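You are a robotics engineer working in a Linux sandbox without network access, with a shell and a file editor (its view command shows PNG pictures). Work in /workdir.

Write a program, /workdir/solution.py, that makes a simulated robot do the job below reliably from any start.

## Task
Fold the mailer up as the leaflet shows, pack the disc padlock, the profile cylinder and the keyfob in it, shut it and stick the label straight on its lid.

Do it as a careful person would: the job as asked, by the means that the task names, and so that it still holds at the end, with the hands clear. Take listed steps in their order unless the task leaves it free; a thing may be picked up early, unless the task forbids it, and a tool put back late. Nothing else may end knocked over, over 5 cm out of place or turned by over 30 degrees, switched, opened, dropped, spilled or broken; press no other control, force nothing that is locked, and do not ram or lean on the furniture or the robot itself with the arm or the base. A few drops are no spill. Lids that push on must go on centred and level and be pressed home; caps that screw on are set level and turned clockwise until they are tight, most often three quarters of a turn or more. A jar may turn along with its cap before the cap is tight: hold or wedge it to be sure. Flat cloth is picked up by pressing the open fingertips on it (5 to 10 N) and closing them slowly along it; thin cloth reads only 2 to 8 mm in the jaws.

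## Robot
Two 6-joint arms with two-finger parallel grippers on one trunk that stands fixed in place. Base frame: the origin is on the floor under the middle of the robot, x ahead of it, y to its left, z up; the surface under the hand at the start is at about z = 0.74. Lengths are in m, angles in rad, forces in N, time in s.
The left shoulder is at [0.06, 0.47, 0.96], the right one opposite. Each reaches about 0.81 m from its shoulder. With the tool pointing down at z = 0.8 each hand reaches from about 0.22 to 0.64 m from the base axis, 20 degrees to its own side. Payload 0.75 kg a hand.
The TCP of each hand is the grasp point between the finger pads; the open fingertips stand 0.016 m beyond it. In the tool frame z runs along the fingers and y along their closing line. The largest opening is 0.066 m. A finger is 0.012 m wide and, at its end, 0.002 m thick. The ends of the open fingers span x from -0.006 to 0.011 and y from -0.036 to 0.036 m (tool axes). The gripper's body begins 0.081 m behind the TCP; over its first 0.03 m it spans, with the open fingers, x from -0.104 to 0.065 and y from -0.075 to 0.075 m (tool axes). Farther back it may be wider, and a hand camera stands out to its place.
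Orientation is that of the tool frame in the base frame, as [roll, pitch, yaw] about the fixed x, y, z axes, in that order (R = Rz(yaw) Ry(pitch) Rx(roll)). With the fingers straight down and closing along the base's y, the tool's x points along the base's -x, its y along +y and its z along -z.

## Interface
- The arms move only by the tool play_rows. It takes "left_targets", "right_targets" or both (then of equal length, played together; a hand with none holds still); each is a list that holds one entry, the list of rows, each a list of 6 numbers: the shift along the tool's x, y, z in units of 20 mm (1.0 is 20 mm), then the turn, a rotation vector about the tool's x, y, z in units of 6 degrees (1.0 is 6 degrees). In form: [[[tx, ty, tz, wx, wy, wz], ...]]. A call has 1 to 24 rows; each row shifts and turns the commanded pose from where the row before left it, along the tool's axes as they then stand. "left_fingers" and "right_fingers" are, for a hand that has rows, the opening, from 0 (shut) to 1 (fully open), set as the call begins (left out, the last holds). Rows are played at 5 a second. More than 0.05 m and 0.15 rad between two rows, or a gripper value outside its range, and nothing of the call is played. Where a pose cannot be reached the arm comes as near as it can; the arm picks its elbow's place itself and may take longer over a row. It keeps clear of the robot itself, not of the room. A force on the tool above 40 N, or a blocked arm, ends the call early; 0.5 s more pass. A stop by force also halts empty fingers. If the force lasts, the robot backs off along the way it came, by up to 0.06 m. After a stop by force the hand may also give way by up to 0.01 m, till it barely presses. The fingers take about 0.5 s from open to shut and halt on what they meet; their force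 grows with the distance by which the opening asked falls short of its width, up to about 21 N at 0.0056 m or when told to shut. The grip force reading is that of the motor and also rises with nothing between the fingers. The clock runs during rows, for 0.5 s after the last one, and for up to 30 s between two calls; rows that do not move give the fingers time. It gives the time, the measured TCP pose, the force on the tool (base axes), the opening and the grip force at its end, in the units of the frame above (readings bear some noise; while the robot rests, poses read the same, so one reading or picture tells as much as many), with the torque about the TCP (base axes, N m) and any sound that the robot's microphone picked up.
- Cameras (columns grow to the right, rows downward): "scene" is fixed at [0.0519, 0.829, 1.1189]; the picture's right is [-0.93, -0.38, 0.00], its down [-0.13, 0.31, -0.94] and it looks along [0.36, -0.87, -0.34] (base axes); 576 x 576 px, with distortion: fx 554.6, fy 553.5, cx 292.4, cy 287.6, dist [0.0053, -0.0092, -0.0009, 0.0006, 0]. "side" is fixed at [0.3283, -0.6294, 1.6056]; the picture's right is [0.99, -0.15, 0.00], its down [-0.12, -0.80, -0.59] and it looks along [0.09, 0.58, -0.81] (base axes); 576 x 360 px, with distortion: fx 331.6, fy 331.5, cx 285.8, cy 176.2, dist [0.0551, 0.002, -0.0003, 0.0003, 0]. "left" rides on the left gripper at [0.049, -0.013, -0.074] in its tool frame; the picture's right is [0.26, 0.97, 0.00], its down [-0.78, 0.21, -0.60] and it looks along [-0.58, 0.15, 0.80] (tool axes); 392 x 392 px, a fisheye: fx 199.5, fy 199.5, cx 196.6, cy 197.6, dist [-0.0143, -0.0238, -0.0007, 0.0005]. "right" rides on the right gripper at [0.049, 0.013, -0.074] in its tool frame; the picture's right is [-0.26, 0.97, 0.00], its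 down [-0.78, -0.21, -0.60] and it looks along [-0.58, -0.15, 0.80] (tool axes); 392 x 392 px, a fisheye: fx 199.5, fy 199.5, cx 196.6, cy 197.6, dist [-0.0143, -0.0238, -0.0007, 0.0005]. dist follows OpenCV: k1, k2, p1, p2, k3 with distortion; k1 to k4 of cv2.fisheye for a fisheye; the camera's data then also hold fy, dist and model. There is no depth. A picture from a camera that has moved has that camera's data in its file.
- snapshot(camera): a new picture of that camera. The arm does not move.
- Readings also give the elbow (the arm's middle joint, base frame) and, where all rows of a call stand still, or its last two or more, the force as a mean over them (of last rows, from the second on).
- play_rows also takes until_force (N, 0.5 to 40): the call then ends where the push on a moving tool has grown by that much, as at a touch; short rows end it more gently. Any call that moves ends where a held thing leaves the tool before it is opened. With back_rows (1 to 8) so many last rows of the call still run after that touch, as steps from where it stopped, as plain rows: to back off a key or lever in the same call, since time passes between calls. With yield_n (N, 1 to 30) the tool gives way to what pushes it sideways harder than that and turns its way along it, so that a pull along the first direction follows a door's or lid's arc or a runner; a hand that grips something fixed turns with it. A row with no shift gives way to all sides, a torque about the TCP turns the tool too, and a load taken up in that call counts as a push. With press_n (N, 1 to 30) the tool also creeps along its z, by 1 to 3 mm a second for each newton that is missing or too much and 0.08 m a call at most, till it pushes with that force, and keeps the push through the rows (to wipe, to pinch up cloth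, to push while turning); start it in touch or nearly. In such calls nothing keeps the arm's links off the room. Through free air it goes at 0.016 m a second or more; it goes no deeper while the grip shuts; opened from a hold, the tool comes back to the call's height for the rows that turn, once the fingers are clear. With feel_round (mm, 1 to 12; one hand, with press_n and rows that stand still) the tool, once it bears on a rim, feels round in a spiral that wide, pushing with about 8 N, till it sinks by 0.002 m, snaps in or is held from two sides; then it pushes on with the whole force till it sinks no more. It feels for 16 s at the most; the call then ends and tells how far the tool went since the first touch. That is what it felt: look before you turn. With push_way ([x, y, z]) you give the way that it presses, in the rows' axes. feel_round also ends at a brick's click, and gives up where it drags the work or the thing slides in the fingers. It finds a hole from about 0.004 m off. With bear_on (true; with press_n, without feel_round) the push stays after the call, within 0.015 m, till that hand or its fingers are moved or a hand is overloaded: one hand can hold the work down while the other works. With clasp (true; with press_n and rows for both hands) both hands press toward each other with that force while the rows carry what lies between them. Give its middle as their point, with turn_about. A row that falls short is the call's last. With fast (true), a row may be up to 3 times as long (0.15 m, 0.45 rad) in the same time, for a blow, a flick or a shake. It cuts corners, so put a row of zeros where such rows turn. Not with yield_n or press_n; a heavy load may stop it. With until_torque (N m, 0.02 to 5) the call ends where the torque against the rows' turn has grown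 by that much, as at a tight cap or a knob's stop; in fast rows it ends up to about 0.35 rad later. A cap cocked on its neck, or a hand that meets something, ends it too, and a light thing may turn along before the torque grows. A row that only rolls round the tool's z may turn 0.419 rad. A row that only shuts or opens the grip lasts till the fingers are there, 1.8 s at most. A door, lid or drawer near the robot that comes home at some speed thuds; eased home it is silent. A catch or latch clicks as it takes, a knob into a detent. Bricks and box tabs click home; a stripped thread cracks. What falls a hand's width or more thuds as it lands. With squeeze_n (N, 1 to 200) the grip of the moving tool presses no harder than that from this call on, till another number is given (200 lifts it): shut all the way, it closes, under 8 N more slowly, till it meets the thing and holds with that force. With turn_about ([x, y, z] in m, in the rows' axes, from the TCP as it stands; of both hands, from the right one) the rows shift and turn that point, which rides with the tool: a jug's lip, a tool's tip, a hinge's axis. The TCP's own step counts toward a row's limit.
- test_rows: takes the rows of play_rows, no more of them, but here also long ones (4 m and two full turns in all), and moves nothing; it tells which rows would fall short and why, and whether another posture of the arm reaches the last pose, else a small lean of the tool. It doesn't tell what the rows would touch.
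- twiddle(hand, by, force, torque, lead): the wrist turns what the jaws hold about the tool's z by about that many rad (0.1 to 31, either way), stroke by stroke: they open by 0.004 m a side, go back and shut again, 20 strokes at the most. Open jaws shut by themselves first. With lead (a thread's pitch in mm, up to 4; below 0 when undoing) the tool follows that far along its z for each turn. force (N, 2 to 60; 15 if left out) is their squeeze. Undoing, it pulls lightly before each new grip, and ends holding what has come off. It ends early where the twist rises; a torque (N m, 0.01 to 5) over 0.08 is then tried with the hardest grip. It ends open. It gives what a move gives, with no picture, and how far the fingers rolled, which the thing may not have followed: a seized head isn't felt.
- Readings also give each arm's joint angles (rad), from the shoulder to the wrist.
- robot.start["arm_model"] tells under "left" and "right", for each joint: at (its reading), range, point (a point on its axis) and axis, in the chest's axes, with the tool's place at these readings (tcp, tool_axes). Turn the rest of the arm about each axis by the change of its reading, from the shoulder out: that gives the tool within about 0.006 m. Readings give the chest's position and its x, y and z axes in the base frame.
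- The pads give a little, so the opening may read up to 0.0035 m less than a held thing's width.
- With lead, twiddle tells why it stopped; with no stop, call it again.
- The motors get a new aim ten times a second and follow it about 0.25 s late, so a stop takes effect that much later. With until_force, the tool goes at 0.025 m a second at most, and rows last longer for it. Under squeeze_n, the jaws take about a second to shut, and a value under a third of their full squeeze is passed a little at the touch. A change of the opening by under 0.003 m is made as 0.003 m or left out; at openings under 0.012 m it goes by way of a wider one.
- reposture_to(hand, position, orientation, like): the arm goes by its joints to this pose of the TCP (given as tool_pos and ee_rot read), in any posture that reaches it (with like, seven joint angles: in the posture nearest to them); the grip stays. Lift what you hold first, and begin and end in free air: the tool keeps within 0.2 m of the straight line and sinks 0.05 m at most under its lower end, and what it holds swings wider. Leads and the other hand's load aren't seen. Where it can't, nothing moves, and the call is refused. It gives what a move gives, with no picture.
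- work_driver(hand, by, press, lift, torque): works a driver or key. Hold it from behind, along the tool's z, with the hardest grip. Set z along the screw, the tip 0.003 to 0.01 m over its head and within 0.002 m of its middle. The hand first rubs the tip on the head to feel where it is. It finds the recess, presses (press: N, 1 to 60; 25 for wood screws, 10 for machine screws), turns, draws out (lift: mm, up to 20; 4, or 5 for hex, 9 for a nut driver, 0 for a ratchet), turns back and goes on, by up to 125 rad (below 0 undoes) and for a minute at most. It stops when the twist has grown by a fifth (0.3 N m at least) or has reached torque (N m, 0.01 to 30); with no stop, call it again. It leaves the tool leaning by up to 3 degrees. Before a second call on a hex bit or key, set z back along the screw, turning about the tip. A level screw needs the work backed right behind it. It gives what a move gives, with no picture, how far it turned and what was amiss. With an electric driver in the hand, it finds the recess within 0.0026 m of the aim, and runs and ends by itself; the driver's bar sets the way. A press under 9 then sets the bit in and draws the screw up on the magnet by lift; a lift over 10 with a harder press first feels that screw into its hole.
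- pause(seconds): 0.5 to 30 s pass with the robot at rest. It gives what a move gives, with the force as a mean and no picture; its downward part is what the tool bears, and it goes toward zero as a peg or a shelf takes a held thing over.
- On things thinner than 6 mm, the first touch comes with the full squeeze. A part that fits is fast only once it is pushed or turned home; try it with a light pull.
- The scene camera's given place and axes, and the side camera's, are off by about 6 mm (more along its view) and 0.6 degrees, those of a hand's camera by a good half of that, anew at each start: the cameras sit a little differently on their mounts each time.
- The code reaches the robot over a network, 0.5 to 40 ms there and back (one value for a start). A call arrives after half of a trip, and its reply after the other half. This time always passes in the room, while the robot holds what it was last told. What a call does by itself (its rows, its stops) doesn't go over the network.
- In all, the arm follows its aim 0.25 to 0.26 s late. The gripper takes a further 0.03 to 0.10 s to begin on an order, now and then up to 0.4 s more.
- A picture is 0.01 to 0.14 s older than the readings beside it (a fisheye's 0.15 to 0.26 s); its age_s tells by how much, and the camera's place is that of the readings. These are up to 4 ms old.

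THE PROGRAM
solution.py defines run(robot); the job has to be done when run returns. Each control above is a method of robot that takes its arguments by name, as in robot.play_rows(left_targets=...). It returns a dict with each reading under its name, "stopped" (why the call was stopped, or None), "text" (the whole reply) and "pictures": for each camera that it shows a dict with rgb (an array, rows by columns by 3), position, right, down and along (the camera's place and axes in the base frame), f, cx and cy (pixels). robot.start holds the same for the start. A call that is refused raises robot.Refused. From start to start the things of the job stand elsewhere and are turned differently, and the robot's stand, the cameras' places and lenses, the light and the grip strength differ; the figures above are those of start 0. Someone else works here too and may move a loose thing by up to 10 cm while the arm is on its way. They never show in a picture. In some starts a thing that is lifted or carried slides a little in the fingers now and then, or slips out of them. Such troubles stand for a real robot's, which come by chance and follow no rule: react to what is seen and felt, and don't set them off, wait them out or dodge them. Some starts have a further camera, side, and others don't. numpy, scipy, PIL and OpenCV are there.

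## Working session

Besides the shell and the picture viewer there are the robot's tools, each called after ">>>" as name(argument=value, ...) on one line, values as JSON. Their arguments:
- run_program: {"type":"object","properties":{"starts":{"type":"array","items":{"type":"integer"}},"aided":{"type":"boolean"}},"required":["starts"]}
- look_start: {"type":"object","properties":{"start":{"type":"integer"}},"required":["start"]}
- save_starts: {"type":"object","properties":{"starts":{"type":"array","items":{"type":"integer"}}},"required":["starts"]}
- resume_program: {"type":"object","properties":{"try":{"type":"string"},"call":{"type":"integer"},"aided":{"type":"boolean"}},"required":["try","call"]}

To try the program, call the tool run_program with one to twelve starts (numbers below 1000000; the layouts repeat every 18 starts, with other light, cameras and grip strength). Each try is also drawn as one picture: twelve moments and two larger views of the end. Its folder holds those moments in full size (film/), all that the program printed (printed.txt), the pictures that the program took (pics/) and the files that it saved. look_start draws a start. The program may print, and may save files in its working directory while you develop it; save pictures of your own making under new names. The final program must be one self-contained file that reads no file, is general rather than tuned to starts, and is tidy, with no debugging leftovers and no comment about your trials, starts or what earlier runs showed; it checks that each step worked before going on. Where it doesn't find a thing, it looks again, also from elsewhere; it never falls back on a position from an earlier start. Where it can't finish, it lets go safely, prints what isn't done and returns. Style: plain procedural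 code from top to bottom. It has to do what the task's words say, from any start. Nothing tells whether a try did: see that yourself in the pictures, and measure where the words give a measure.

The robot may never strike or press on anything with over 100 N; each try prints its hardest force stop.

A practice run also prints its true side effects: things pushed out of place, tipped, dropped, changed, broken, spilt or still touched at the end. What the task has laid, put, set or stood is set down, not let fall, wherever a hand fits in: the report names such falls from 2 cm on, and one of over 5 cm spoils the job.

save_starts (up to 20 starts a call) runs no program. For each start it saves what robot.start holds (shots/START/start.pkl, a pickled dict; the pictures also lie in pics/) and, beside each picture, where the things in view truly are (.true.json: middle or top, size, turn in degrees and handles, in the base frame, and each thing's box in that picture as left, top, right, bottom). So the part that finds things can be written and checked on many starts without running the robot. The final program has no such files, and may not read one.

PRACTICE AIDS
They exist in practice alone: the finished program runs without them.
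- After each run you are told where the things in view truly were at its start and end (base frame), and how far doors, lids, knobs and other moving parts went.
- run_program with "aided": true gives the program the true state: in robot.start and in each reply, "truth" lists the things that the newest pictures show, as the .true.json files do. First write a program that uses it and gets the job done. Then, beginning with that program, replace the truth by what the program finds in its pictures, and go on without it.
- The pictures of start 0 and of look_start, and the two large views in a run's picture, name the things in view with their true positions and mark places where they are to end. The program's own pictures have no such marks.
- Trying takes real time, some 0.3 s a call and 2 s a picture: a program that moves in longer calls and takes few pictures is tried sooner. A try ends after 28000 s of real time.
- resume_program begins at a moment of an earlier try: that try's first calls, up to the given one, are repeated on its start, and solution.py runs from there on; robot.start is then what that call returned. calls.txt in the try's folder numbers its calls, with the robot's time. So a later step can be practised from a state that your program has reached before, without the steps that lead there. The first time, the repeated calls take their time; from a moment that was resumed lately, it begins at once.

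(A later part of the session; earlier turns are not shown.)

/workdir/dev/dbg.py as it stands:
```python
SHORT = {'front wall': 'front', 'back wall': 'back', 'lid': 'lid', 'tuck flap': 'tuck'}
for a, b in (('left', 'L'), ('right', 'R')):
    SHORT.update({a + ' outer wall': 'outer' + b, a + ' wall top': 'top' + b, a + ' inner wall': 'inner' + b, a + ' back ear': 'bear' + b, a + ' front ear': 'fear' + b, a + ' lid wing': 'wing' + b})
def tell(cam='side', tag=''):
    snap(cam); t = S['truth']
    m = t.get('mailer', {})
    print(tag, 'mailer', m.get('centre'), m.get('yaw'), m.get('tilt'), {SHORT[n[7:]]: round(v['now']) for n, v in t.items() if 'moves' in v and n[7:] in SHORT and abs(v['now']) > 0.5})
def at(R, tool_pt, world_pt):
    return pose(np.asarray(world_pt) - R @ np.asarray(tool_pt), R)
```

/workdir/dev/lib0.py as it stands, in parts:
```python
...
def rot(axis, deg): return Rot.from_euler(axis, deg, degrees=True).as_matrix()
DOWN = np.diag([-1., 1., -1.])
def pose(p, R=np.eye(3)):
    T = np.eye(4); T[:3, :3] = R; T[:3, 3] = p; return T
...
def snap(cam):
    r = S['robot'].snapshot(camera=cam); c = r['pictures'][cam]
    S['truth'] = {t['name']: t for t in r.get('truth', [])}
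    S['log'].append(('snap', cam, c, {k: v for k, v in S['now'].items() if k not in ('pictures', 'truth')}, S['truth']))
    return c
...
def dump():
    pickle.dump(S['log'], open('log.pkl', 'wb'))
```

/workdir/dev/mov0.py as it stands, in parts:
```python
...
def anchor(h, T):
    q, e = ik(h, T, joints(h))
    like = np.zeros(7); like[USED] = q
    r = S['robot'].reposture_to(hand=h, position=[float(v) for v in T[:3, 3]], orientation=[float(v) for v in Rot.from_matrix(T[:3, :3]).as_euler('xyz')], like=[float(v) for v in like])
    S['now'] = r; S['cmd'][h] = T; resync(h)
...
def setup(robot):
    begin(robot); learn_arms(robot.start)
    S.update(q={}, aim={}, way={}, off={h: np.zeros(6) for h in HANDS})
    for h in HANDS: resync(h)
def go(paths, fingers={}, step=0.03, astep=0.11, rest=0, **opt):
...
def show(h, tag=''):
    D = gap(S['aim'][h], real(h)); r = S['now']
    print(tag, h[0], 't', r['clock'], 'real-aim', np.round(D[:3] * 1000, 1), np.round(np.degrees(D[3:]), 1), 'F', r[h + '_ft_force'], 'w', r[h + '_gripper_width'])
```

View /workdir/v/a.png

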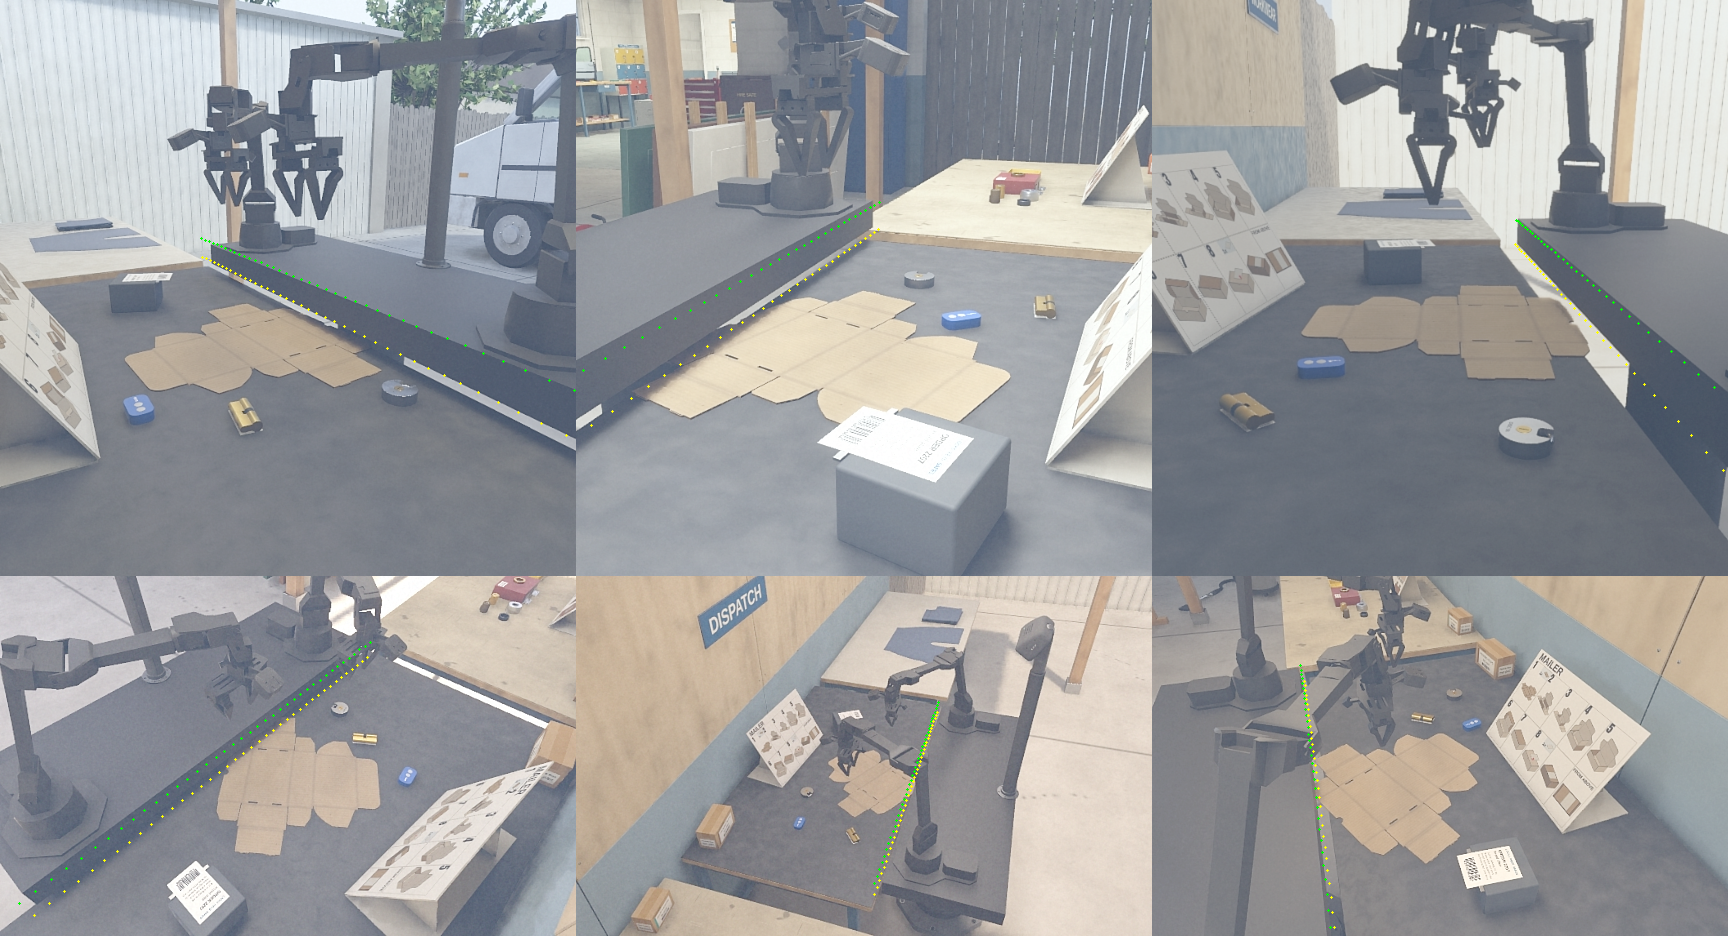

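```bash
cd /workdir/dev; cat >> dbg.py <<'E'
def true_start(robot):
    t = {x['name']: x for x in robot.start['truth']}; c = np.array(t['mailer']['centre'])
    angs = [np.arctan2(s * (v['centre'][1] - c[1]), s * (v['centre'][0] - c[0])) - np.pi / 2 for n, v in t.items() if 'moves' in v and ('wall top' in n or 'inner' in n or 'outer' in n) for s in [1 if 'left' in n else -1]]
    return pose([c[0], c[1], 0.74], rot('z', np.degrees(np.mean(angs))))
SIDE = {'left': 1, 'right': -1}
def facing(h, yaw=0, lean=0, fwd=0):
    s = SIDE[h]
    return rot('y', -fwd) @ rot('x', -s * lean) @ rot('z', -s * yaw) @ DOWN
E
cat > e5.py <<'E'
def run(robot):
    setup(robot); B = true_start(robot); c = B[:3, 3]
    for h, s in SIDE.items(): anchor(h, pose([0.36, s * 0.3, 0.95], DOWN))
    for h, s in SIDE.items():
        for k, (x, y, z, yaw, lean, fwd, f) in enumerate([(0.08, 0.05, 0.19, 0, 10, 0, 1), (0.10, 0.10, 0.15, 90, 0, 0, 1), (0.04, 0.13, 0.07, 90, 30, 0, 0.5), (0.0, 0.2, 0.07, 0, 40, 0, 1),
                (0.1, 0.15, 0.1, 130, 20, 0, 1), (0.2, 0.1, 0.12, 140, 25, 10, 0), (0.05, 0.03, 0.07, 0, 30, 10, 0), (0.02, 0.06, 0.12, 45, 15, 10, 1), (0.05, 0.1, 0.08, -30, 20, 0, 0.3), (0.08, 0.05, 0.19, 0, 10, 0, 1)]):
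            go({h: pose(c + [x, s * y, z], facing(h, yaw, lean, fwd))}, {h: f}, rest=2); show(h); snap(h)
        go({h: pose([0.36, s * 0.3, 0.95], DOWN)})
    dump()
E
cat lib0.py vis0.py kin0.py mov0.py dbg.py e5.py > ../solution.py
```

```text
(no output)
```

>>> run_program(starts=[1,8,11,14], aided=true)

```text
start 1: the program ran to its end; ended at 75 s after 46 calls; force stops 0; side effects: none; picture: runs/008_start1/film.png
truly, at the start (base frame, m): mailer middle [0.328, 0.007, 0.741], turned -119.0 degrees; disc padlock middle [0.646, 0.17, 0.749], turned 54.0 degrees; mailer inside top [0.332, 0.005, 0.743], turned -119.0 degrees; profile cylinder middle [0.367, 0.352, 0.748], turned 133.0 degrees; keyfob middle [0.605, 0.354, 0.748], turned -87.0 degrees; label middle [0.628, -0.393, 0.815], turned -56.0 degrees; mailer right back ear middle [0.35, -0.15, 0.741], turned to 0.0 degrees (shut 90.0, open 0.0); mailer right outer wall middle [0.263, -0.114, 0.741], turned to 0.0 degrees (shut 90.0, open 0.0); mailer right wall top middle [0.245, -0.146, 0.741], turned to 0.0 degrees (shut 90.0, open 0.0); mailer back wall middle [0.412, -0.039, 0.741], turned to -0.0 degrees (shut 90.0, open 0.0); mailer right inner wall middle [0.228, -0.178, 0.741], turned to 0.0 degrees (shut 90.0, open 0.0); mailer left inner wall middle [0.429, 0.191, 0.741], turned to 0.0 degrees (shut 90.0, open 0.0); mailer right lid wing middle [0.439, -0.186, 0.741], turned to 0.0 degrees (shut 90.0, open 0.0); mailer left wall top middle [0.411, 0.16, 0.741], turned to 0.0 degrees (shut 90.0, open 0.0); mailer right front ear middle [0.185, -0.061, 0.741], turned to -0.0 degrees (shut 90.0, open 0.0); mailer lid middle [0.494, -0.083, 0.741], turned to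 -0.0 degrees (shut 90.0, open 0.0)
truly, at the end (base frame, m): mailer middle [0.328, 0.007, 0.741], turned -119.0 degrees; disc padlock middle [0.646, 0.17, 0.749], turned 54.0 degrees; mailer inside top [0.332, 0.005, 0.743], turned -119.0 degrees; profile cylinder middle [0.367, 0.352, 0.748], turned 133.0 degrees; keyfob middle [0.605, 0.354, 0.748], turned -87.0 degrees; label middle [0.628, -0.393, 0.815], turned -56.0 degrees; mailer left inner wall middle [0.429, 0.191, 0.741], turned to 0.0 degrees (shut 90.0, open 0.0); mailer right lid wing middle [0.439, -0.186, 0.741], turned to 0.0 degrees (shut 90.0, open 0.0); mailer right back ear middle [0.35, -0.15, 0.741], turned to 0.0 degrees (shut 90.0, open 0.0); mailer left front ear middle [0.307, 0.164, 0.741], turned to -0.0 degrees (shut 90.0, open 0.0); mailer left wall top middle [0.411, 0.16, 0.741], turned to 0.0 degrees (shut 90.0, open 0.0); mailer right inner wall middle [0.228, -0.178, 0.741], turned to 0.0 degrees (shut 90.0, open 0.0); mailer left outer wall middle [0.394, 0.127, 0.741], turned to 0.0 degrees (shut 90.0, open 0.0); mailer right wall top middle [0.245, -0.146, 0.741], turned to 0.0 degrees (shut 90.0, open 0.0); mailer right outer wall middle [0.263, -0.114, 0.741], turned to 0.0 degrees (shut 90.0, open 0.0); mailer lid middle [0.494, -0.083, 0.741], turned to -0.0 degrees (shut 90.0, open 0.0)
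truly, parts that move: mailer right back ear turns from 90 (shut) to 0 (open) degrees: 0 at the start, 0 to 0 on the way, 0 at the end; mailer right outer wall turns from 90 (shut) to 0 (open) degrees: 0 at the start, 0 to 0 on the way, 0 at the end; mailer right wall top turns from 90 (shut) to 0 (open) degrees: 0 at the start, 0 to 0 on the way, 0 at the end; mailer back wall turns from 90 (shut) to 0 (open) degrees: -0 at the start, -0 to -0 on the way, -0 at the end; mailer right inner wall turns from 90 (shut) to 0 (open) degrees: 0 at the start, 0 to 0 on the way, 0 at the end; mailer left inner wall turns from 90 (shut) to 0 (open) degrees: 0 at the start, 0 to 0 on the way, 0 at the end; mailer right lid wing turns from 90 (shut) to 0 (open) degrees: 0 at the start, 0 to 0 on the way, 0 at the end; mailer left wall top turns from 90 (shut) to 0 (open) degrees: 0 at the start, 0 to 0 on the way, 0 at the end
 l t 5.4 real-aim [-0.1 -1.  -0.1] [ 0.1 -0.2 -0. ] F [-8.3, 9.5, -2.0] w 0.0661
 l t 9.4 real-aim [-0.3 -0.7 -0.4] [-0.1  0.3  0. ] F [10.7, -11.2, -0.7] w 0.0661
 l t 11.3 real-aim [ 0.1  0.9 -1.5] [0.2 0.3 0.1] F [7.2, -5.9, -3.5] w 0.033
 l t 15.3 real-aim [-0.9 -1.4 -0. ] [ 0.1  0.1 -0.1] F [5.9, -2.4, -5.9] w 0.0661
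 l t 20.4 real-aim [ 1.1 -0.4 -0.2] [ 0.  -0.2 -0.2] F [-4.0, 3.0, 2.5] w 0.0661
 l t 22.2 real-aim [0.3 0.  0.5] [ 0.  -0.1 -0. ] F [-9.4, 5.4, 0.7] w 0.0
 l t 28.2 real-aim [ 0.1 -0.9 -0.7] [ 0.  -0.3  0.1] F [7.2, -7.5, -4.2] w 0.0
 l t 30.8 real-aim [-0.  -0.6 -0.3] [-0.1  0.1 -0.2] F [5.8, -7.9, -4.5] w 0.0661
 l t 34.3 real-aim [ 0.2 -0.1 -0.6] [0.1 0.  0.3] F [1.3, -1.0, 3.4] w 0.0196
 l t 36.5 real-aim [-0.7 -1.2 -0.2] [0.1 0.  0.1] F [-7.0, 8.2, -2.7] w 0.0661
 r t 41.5 real-aim [-0.   0.5 -0.3] [0.  0.2 0. ] F [-8.9, -10.4, -2.1] w 0.0661
 r t 45.5 real-aim [-0.2  0.9 -1.2] [-0.1  0.2  0.2] F [11.1, 13.1, -0.1] w 0.0661
 r t 47.4 real-aim [-0.4 -0.  -0.2] [-0.2 -0.  -0. ] F [9.5, 6.0, -4.6] w 0.033
 r t 51.4 real-aim [-0.4 -0.1  0.4] [ 0.2  0.3 -0.1] F [4.5, 2.6, -5.6] w 0.0661
 r t 56.5 real-aim [ 1.1 -0.  -0.2] [ 0.2  0.1 -0. ] F [-7.2, -4.7, 1.5] w 0.0661
 r t 58.2 real-aim [-0.1 -0.3  0.5] [ 0.1  0.2 -0.2] F [-10.2, -5.6, -0.4] w 0.0
 r t 64.3 real-aim [ 0.4 -0.1 -0. ] [-0.   0.   0.1] F [6.7, 8.8, -5.6] w 0.0
 r t 66.9 real-aim [ 0.3  0.5 -0.5] [ 0.  -0.1  0.1] F [5.3, 7.0, -4.6] w 0.0661
 r t 70.4 real-aim [-0.5  0.3 -0.7] [ 0.1 -0.  -0.2] F [1.2, 1.0, 3.5] w 0.0199
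 r t 72.5 real-aim [ 0.2 -0.4 -0.2] [-0.2  0.  -0.1] F [-8.6, -9.9, -2.3] w 0.0655

start 8: the program ran to its end; ended at 76 s after 46 calls; force stops 0; side effects: none; picture: runs/008_start8/film.png
truly, at the start (base frame, m): mailer middle [0.304, -0.038, 0.741], turned -94.0 degrees; disc padlock middle [0.332, 0.377, 0.749], turned 69.0 degrees; mailer inside top [0.308, -0.039, 0.743], turned -94.0 degrees; profile cylinder middle [0.631, 0.297, 0.748], turned -52.0 degrees; keyfob middle [0.565, 0.172, 0.748], turned 8.0 degrees; label middle [0.455, -0.367, 0.815], turned -82.0 degrees; mailer left inner wall middle [0.318, 0.171, 0.741], turned to 0.0 degrees (shut 90.0, open 0.0); mailer left back ear middle [0.406, 0.083, 0.741], turned to 0.0 degrees (shut 90.0, open 0.0); mailer left wall top middle [0.315, 0.135, 0.741], turned to 0.0 degrees (shut 90.0, open 0.0); mailer left outer wall middle [0.313, 0.098, 0.741], turned to 0.0 degrees (shut 90.0, open 0.0); mailer left lid wing middle [0.5, 0.066, 0.741], turned to 0.0 degrees (shut 90.0, open 0.0); mailer right outer wall middle [0.295, -0.175, 0.741], turned to 0.0 degrees (shut 90.0, open 0.0); mailer right back ear middle [0.389, -0.172, 0.741], turned to 0.0 degrees (shut 90.0, open 0.0); mailer back wall middle [0.399, -0.044, 0.741], turned to -0.0 degrees (shut 90.0, open 0.0); mailer right wall top middle [0.293, -0.212, 0.741], turned to 0.0 degrees (shut 90.0, open 0.0); mailer right front ear middle [0.202, -0.159, 0.741], turned to -0.0 degrees (shut 90.0, open 0.0)
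truly, at the end (base frame, m): mailer middle [0.304, -0.038, 0.741], turned -94.0 degrees; disc padlock middle [0.332, 0.377, 0.749], turned 69.0 degrees; mailer inside top [0.308, -0.039, 0.743], turned -94.0 degrees; profile cylinder middle [0.631, 0.297, 0.748], turned -52.0 degrees; keyfob middle [0.565, 0.172, 0.748], turned 8.0 degrees; label middle [0.455, -0.367, 0.815], turned -82.0 degrees; label feeder middle [0.481, -0.363, 0.777], turned -82.0 degrees; mailer right inner wall middle [0.29, -0.248, 0.741], turned to 0.0 degrees (shut 90.0, open 0.0); mailer right wall top middle [0.293, -0.212, 0.741], turned to 0.0 degrees (shut 90.0, open 0.0); mailer right back ear middle [0.389, -0.172, 0.741], turned to 0.0 degrees (shut 90.0, open 0.0); mailer right outer wall middle [0.295, -0.175, 0.741], turned to 0.0 degrees (shut 90.0, open 0.0); mailer left inner wall middle [0.318, 0.171, 0.741], turned to 0.0 degrees (shut 90.0, open 0.0); mailer left wall top middle [0.315, 0.135, 0.741], turned to 0.0 degrees (shut 90.0, open 0.0); mailer right lid wing middle [0.485, -0.167, 0.741], turned to 0.0 degrees (shut 90.0, open 0.0); mailer right front ear middle [0.202, -0.159, 0.741], turned to -0.0 degrees (shut 90.0, open 0.0); mailer left outer wall middle [0.313, 0.098, 0.741], turned to 0.0 degrees (shut 90.0, open 0.0)
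truly, parts that move: mailer left inner wall turns from 90 (shut) to 0 (open) degrees: 0 at the start, 0 to 0 on the way, 0 at the end; mailer left back ear turns from 90 (shut) to 0 (open) degrees: 0 at the start, 0 to 0 on the way, 0 at the end; mailer left wall top turns from 90 (shut) to 0 (open) degrees: 0 at the start, 0 to 0 on the way, 0 at the end; mailer left outer wall turns from 90 (shut) to 0 (open) degrees: 0 at the start, 0 to 0 on the way, 0 at the end; mailer left lid wing turns from 90 (shut) to 0 (open) degrees: 0 at the start, 0 to 0 on the way, 0 at the end; mailer right outer wall turns from 90 (shut) to 0 (open) degrees: 0 at the start, 0 to 0 on the way, 0 at the end; mailer right back ear turns from 90 (shut) to 0 (open) degrees: 0 at the start, 0 to 0 on the way, 0 at the end; mailer back wall turns from 90 (shut) to 0 (open) degrees: -0 at the start, -0 to -0 on the way, -0 at the end
 l t 5.8 real-aim [-0.5 -1.  -1.4] [-0.   0.1 -0.1] F [-9.4, 12.5, -2.8] w 0.0661
 l t 9.8 real-aim [ 0.7 -0.8 -1.6] [0.1 0.1 0.3] F [12.6, -14.1, -0.1] w 0.0661
 l t 11.8 real-aim [-0.4 -0.3 -0.2] [-0.  0. -0.] F [8.2, -7.5, -5.1] w 0.0329
 l t 15.7 real-aim [0.8 0.8 0.8] [-0.1  0.1 -0.1] F [6.6, -4.8, -5.6] w 0.0661
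 l t 20.9 real-aim [-0.3 -1.   1.1] [ 0.  -0.1 -0. ] F [-6.9, 6.1, 1.2] w 0.0661
 l t 22.7 real-aim [-0.1  1.7  0.9] [ 0.2  0.1 -0.1] F [-10.5, 8.0, 0.3] w 0.0
 l t 28.8 real-aim [-0.5 -0.2 -0.2] [-0.  -0.3 -0.5] F [6.9, -9.7, -4.2] w 0.0
 l t 31.4 real-aim [-0.  -0.8  1.1] [-0.1 -0.  -0.2] F [0.9, -1.0, -5.9] w 0.0659
 l t 35.0 real-aim [-0.4  0.4 -0.2] [-0.1  0.1  0. ] F [0.7, -1.9, 3.5] w 0.0202
 l t 37.1 real-aim [-2.3 -0.9  0.7] [-0.1 -0.2 -0.1] F [-9.4, 12.7, -3.3] w 0.0661
 r t 42.2 real-aim [-0.7  0.9 -1. ] [-0.1  0.1 -0.1] F [-8.3, -8.1, -1.8] w 0.0661
 r t 46.2 real-aim [-0.4 -1.1 -2.5] [-0.3  0.2 -0. ] F [5.8, 5.3, -1.9] w 0.0661
 r t 48.2 real-aim [ 0.8 -0.5  0.9] [ 0.  -0.  -0.3] F [1.3, 0.8, 3.2] w 0.0329
 r t 52.2 real-aim [-1.   0.2 -1. ] [ 0.3  0.1 -0.2] F [5.7, 3.9, -5.5] w 0.0661
 r t 57.3 real-aim [1.5 0.1 0.6] [-0.  -0.4  0.1] F [-5.0, -2.9, 2.6] w 0.0661
 r t 59.1 real-aim [3.4 0.6 1.7] [0.  0.1 0. ] F [-9.7, -5.2, 0.3] w 0.0
 r t 65.2 real-aim [ 0.7 -0.5  0.2] [ 0.1  0.1 -0.2] F [6.2, 6.0, -4.3] w 0.0
 r t 67.8 real-aim [-0.4 -0.   0.1] [-0.1  0.1 -0.1] F [2.8, 3.0, -4.5] w 0.0657
 r t 71.4 real-aim [-0.3  0.6 -0. ] [ 0.1  0.  -0.3] F [0.5, 0.6, 3.2] w 0.02
 r t 73.5 real-aim [-0.8  0.8  1.3] [ 0.1 -0.1 -0.1] F [-7.2, -7.0, -1.8] w 0.0659

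start 11: the program ran to its end; ended at 75 s after 46 calls; force stops 0; side effects: none; picture: runs/008_start11/film.png
truly, at the start (base frame, m): mailer middle [0.343, 0.02, 0.741], turned -62.0 degrees; disc padlock middle [0.408, 0.386, 0.749], turned 44.0 degrees; mailer inside top [0.346, 0.022, 0.743], turned -62.0 degrees; profile cylinder middle [0.478, 0.303, 0.748], turned 14.0 degrees; keyfob middle [0.68, 0.321, 0.748], turned -61.0 degrees; label middle [0.584, -0.309, 0.815], turned -95.0 degrees; mailer left lid wing middle [0.455, 0.212, 0.741], turned to 0.0 degrees (shut 90.0, open 0.0); mailer front wall middle [0.259, -0.024, 0.741], turned to 0.0 degrees (shut 90.0, open 0.0); mailer right outer wall middle [0.407, -0.101, 0.741], turned to 0.0 degrees (shut 90.0, open 0.0); mailer left back ear middle [0.366, 0.177, 0.741], turned to 0.0 degrees (shut 90.0, open 0.0); mailer back wall middle [0.427, 0.065, 0.741], turned to -0.0 degrees (shut 90.0, open 0.0); mailer right front ear middle [0.319, -0.136, 0.741], turned to -0.0 degrees (shut 90.0, open 0.0); mailer right wall top middle [0.424, -0.133, 0.741], turned to 0.0 degrees (shut 90.0, open 0.0); mailer right back ear middle [0.485, -0.049, 0.741], turned to 0.0 degrees (shut 90.0, open 0.0); mailer right inner wall middle [0.441, -0.166, 0.741], turned to 0.0 degrees (shut 90.0, open 0.0); mailer left inner wall middle [0.245, 0.206, 0.741], turned to 0.0 degrees (shut 90.0, open 0.0)
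truly, at the end (base frame, m): mailer middle [0.343, 0.02, 0.741], turned -62.0 degrees; disc padlock middle [0.408, 0.386, 0.749], turned 44.0 degrees; mailer inside top [0.346, 0.022, 0.743], turned -62.0 degrees; profile cylinder middle [0.478, 0.303, 0.748], turned 14.0 degrees; keyfob middle [0.68, 0.321, 0.748], turned -61.0 degrees; label middle [0.584, -0.309, 0.815], turned -95.0 degrees; mailer left back ear middle [0.366, 0.177, 0.741], turned to 0.0 degrees (shut 90.0, open 0.0); mailer left lid wing middle [0.455, 0.212, 0.741], turned to 0.0 degrees (shut 90.0, open 0.0); mailer left inner wall middle [0.245, 0.206, 0.741], turned to 0.0 degrees (shut 90.0, open 0.0); mailer right inner wall middle [0.441, -0.166, 0.741], turned to 0.0 degrees (shut 90.0, open 0.0); mailer left wall top middle [0.261, 0.174, 0.741], turned to 0.0 degrees (shut 90.0, open 0.0); mailer right front ear middle [0.319, -0.136, 0.741], turned to -0.0 degrees (shut 90.0, open 0.0); mailer right wall top middle [0.424, -0.133, 0.741], turned to 0.0 degrees (shut 90.0, open 0.0); mailer left outer wall middle [0.279, 0.141, 0.741], turned to 0.0 degrees (shut 90.0, open 0.0); mailer right outer wall middle [0.407, -0.101, 0.741], turned to 0.0 degrees (shut 90.0, open 0.0); label feeder middle [0.61, -0.312, 0.777], turned -95.0 degrees
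truly, parts that move: mailer left lid wing turns from 90 (shut) to 0 (open) degrees: 0 at the start, 0 to 0 on the way, 0 at the end; mailer front wall turns from 90 (shut) to 0 (open) degrees: 0 at the start, 0 to 0 on the way, 0 at the end; mailer right outer wall turns from 90 (shut) to 0 (open) degrees: 0 at the start, 0 to 0 on the way, 0 at the end; mailer left back ear turns from 90 (shut) to 0 (open) degrees: 0 at the start, 0 to 0 on the way, 0 at the end; mailer back wall turns from 90 (shut) to 0 (open) degrees: -0 at the start, -0 to -0 on the way, -0 at the end; mailer right front ear turns from 90 (shut) to 0 (open) degrees: -0 at the start, -0 to -0 on the way, -0 at the end; mailer right wall top turns from 90 (shut) to 0 (open) degrees: 0 at the start, 0 to 0 on the way, 0 at the end; mailer right back ear turns from 90 (shut) to 0 (open) degrees: 0 at the start, 0 to 0 on the way, 0 at the end
 l t 5.8 real-aim [-0.3 -1.   0.6] [-0.  -0.1 -0. ] F [-9.5, 9.0, -2.4] w 0.0661
 l t 9.8 real-aim [0.8 0.1 0.7] [-0.2  0.  -0.1] F [11.4, -10.7, -1.3] w 0.0661
 l t 11.7 real-aim [-0.7  0.  -1. ] [0.1 0.1 0.1] F [6.6, -4.7, -2.2] w 0.0331
 l t 15.6 real-aim [-0.1 -0.9  0. ] [-0.3  0.3 -0.1] F [7.0, -3.9, -4.9] w 0.0661
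 l t 20.8 real-aim [ 0.4 -0.3  0.1] [ 0.  -0.2 -0. ] F [-7.8, 4.7, 1.1] w 0.0661
 l t 22.5 real-aim [-0.6  0.4  0. ] [ 0.4 -0.   0.1] F [-11.5, 6.4, 0.1] w 0.0
 l t 28.6 real-aim [-0.5 -0.9  0.1] [ 0.1 -0.   0. ] F [6.8, -7.1, -6.1] w 0.0
 l t 31.1 real-aim [0.1 0.2 0.1] [ 0.2 -0.1  0. ] F [6.4, -9.1, -4.4] w 0.0661
 l t 34.6 real-aim [ 0.3  0.4 -1.1] [ 0.  -0.2  0.1] F [2.0, -1.8, 2.9] w 0.02
 l t 36.7 real-aim [-1.4  0.2  0.5] [0.3 0.  0.3] F [-9.0, 9.0, -3.0] w 0.0658
 r t 41.8 real-aim [-0.   0.9 -0. ] [ 0.1 -0.1  0.3] F [-11.2, -12.2, -1.7] w 0.0661
 r t 45.8 real-aim [-0.3  0.1 -0.8] [ 0.  -0.  -0.1] F [9.8, 10.4, -1.8] w 0.0661
 r t 47.7 real-aim [ 0.3  0.2 -0. ] [ 0.1  0.2 -0. ] F [8.2, 6.2, -5.0] w 0.0331
 r t 51.6 real-aim [ 0.1 -0.2  0.1] [-0.1  0.  -0.5] F [4.8, 2.6, -5.0] w 0.0661
 r t 56.8 real-aim [ 0.3 -0.  -0.1] [-0.   0.2 -0.2] F [-7.3, -4.8, 2.6] w 0.0661
 r t 58.5 real-aim [-1.  -0.5  0.4] [ 0.2 -0.1  0.2] F [-11.4, -6.9, -0.2] w 0.0
 r t 64.5 real-aim [-0.6  0.3 -0.1] [-0.1  0.1  0. ] F [7.5, 8.7, -5.5] w 0.0
 r t 67.1 real-aim [-1.6 -0.6 -0.7] [-0.3  0.1  0.3] F [5.0, 6.3, -4.1] w 0.0658
 r t 70.6 real-aim [-0.2 -0.6 -0.3] [-0.2  0.1  0. ] F [1.2, 1.0, 3.2] w 0.0197
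 r t 72.7 real-aim [-1.1 -0.4  0.5] [ 0.1 -0.2  0. ] F [-9.8, -10.9, -2.6] w 0.0658

start 14: the program ran to its end; ended at 76 s after 46 calls; force stops 0; side effects: none; picture: runs/008_start14/film.png
truly, at the start (base frame, m): mailer middle [0.305, 0.078, 0.741], turned -83.0 degrees; disc padlock middle [0.534, 0.313, 0.749], turned -169.0 degrees; mailer inside top [0.309, 0.078, 0.743], turned -83.0 degrees; profile cylinder middle [0.412, 0.32, 0.748], turned -10.0 degrees; keyfob middle [0.63, 0.393, 0.748], turned 85.0 degrees; label middle [0.615, -0.258, 0.815], turned -101.0 degrees; mailer right outer wall middle [0.322, -0.058, 0.741], turned to 0.0 degrees (shut 90.0, open 0.0); mailer right wall top middle [0.327, -0.095, 0.741], turned to 0.0 degrees (shut 90.0, open 0.0); mailer right inner wall middle [0.332, -0.131, 0.741], turned to 0.0 degrees (shut 90.0, open 0.0); mailer right back ear middle [0.414, -0.037, 0.741], turned to 0.0 degrees (shut 90.0, open 0.0); mailer right front ear middle [0.228, -0.06, 0.741], turned to -0.0 degrees (shut 90.0, open 0.0); mailer right lid wing middle [0.507, -0.015, 0.741], turned to 0.0 degrees (shut 90.0, open 0.0); mailer back wall middle [0.4, 0.09, 0.741], turned to -0.0 degrees (shut 90.0, open 0.0); mailer front wall middle [0.211, 0.066, 0.741], turned to 0.0 degrees (shut 90.0, open 0.0); mailer lid middle [0.492, 0.101, 0.741], turned to -0.0 degrees (shut 90.0, open 0.0); mailer left back ear middle [0.382, 0.216, 0.741], turned to 0.0 degrees (shut 90.0, open 0.0)
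truly, at the end (base frame, m): mailer middle [0.305, 0.078, 0.741], turned -83.0 degrees; disc padlock middle [0.534, 0.313, 0.749], turned -169.0 degrees; mailer inside top [0.309, 0.078, 0.743], turned -83.0 degrees; profile cylinder middle [0.412, 0.32, 0.748], turned -10.0 degrees; keyfob middle [0.63, 0.393, 0.748], turned 85.0 degrees; label middle [0.615, -0.258, 0.815], turned -101.0 degrees; mailer left inner wall middle [0.279, 0.286, 0.741], turned to 0.0 degrees (shut 90.0, open 0.0); mailer left back ear middle [0.382, 0.216, 0.741], turned to 0.0 degrees (shut 90.0, open 0.0); mailer left wall top middle [0.283, 0.25, 0.741], turned to 0.0 degrees (shut 90.0, open 0.0); mailer left outer wall middle [0.288, 0.214, 0.741], turned to 0.0 degrees (shut 90.0, open 0.0); mailer left lid wing middle [0.478, 0.218, 0.741], turned to 0.0 degrees (shut 90.0, open 0.0); mailer right inner wall middle [0.332, -0.131, 0.741], turned to 0.0 degrees (shut 90.0, open 0.0); mailer left front ear middle [0.196, 0.192, 0.741], turned to -0.0 degrees (shut 90.0, open 0.0); mailer right wall top middle [0.327, -0.095, 0.741], turned to 0.0 degrees (shut 90.0, open 0.0); mailer back wall middle [0.4, 0.09, 0.741], turned to -0.0 degrees (shut 90.0, open 0.0); mailer lid middle [0.492, 0.101, 0.741], turned to -0.0 degrees (shut 90.0, open 0.0)
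truly, parts that move: mailer right outer wall turns from 90 (shut) to 0 (open) degrees: 0 at the start, 0 to 0 on the way, 0 at the end; mailer right wall top turns from 90 (shut) to 0 (open) degrees: 0 at the start, 0 to 0 on the way, 0 at the end; mailer right inner wall turns from 90 (shut) to 0 (open) degrees: 0 at the start, 0 to 0 on the way, 0 at the end; mailer right back ear turns from 90 (shut) to 0 (open) degrees: 0 at the start, 0 to 0 on the way, 0 at the end; mailer right front ear turns from 90 (shut) to 0 (open) degrees: -0 at the start, -0 to -0 on the way, -0 at the end; mailer right lid wing turns from 90 (shut) to 0 (open) degrees: 0 at the start, 0 to 0 on the way, 0 at the end; mailer back wall turns from 90 (shut) to 0 (open) degrees: -0 at the start, -0 to -0 on the way, -0 at the end; mailer front wall turns from 90 (shut) to 0 (open) degrees: 0 at the start, 0 to 0 on the way, 0 at the end
 l t 6.3 real-aim [-2.4 -2.9 -1.5] [-0.1 -0.1  0.1] F [-6.1, 6.1, -0.4] w 0.066
 l t 10.2 real-aim [ 0.2  0.8 -0.9] [-0.   0.2  0.2] F [1.4, -2.3, 1.0] w 0.066
 l t 12.2 real-aim [-0.2 -0.5 -0.2] [ 0.3 -0.1 -0.1] F [0.3, -0.9, 3.2] w 0.033
 l t 16.1 real-aim [-0.1  0.8  1.3] [-0.  -0.   0.1] F [6.5, -0.7, -5.7] w 0.066
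 l t 21.3 real-aim [ 0.7 -1.2 -0. ] [ 0.2 -0.1  0. ] F [-4.9, 2.3, 0.8] w 0.066
 l t 23.0 real-aim [3.7 1.1 2.9] [-0.2 -0.3  0. ] F [-8.9, 3.4, 0.9] w 0.0
 l t 29.1 real-aim [-0.  -1.2  0.5] [0.3 0.1 0.1] F [5.9, -3.9, -4.8] w 0.0
 l t 31.6 real-aim [-0.3  0.6 -1.1] [ 0.2 -0.2  0.2] F [4.8, -6.9, -3.5] w 0.0657
 l t 35.2 real-aim [1.1 0.1 0.2] [-0.  -0.3 -0.2] F [-0.2, -1.3, 2.6] w 0.0196
 l t 37.3 real-aim [ 1.4 -1.2  0.9] [-0.  -0.3 -0.1] F [-6.5, 5.4, -2.0] w 0.066
 r t 42.2 real-aim [-1.2  0.7 -2.5] [-0.1 -0.1 -0. ] F [-11.0, -16.1, -2.6] w 0.066
 r t 46.1 real-aim [ 0.3  0.5 -0.3] [ 0.1  0.2 -0.3] F [13.2, 18.0, 0.0] w 0.066
 r t 48.0 real-aim [-0.3  0.9 -2. ] [ 0.1 -0.2 -0.2] F [6.8, 8.2, -4.7] w 0.033
 r t 52.0 real-aim [0.3 0.4 0.3] [-0.2  0.  -0.1] F [6.3, 4.4, -4.6] w 0.066
 r t 57.1 real-aim [-0.2  0.2 -0.2] [ 0.1  0.2 -0.1] F [-7.9, -7.7, 1.0] w 0.066
 r t 58.9 real-aim [ 1.4 -0.7 -0.6] [-0.1  0.1  0. ] F [-11.3, -10.7, -0.4] w 0.0
 r t 64.9 real-aim [-0.8 -0.2 -0.9] [-0.   0.1  0.3] F [7.5, 9.9, -4.7] w 0.0
 r t 67.5 real-aim [0.4 0.5 0.2] [ 0.   0.1 -0.1] F [0.8, 0.7, -5.5] w 0.0658
 r t 71.0 real-aim [ 0.3 -0.2 -3.3] [-0.2 -0.1 -0. ] F [2.8, 3.3, 2.3] w 0.0195
 r t 73.2 real-aim [ 0.4  0.8 -0.5] [0.1 0.  0.1] F [-10.2, -16.0, -2.8] w 0.066
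```

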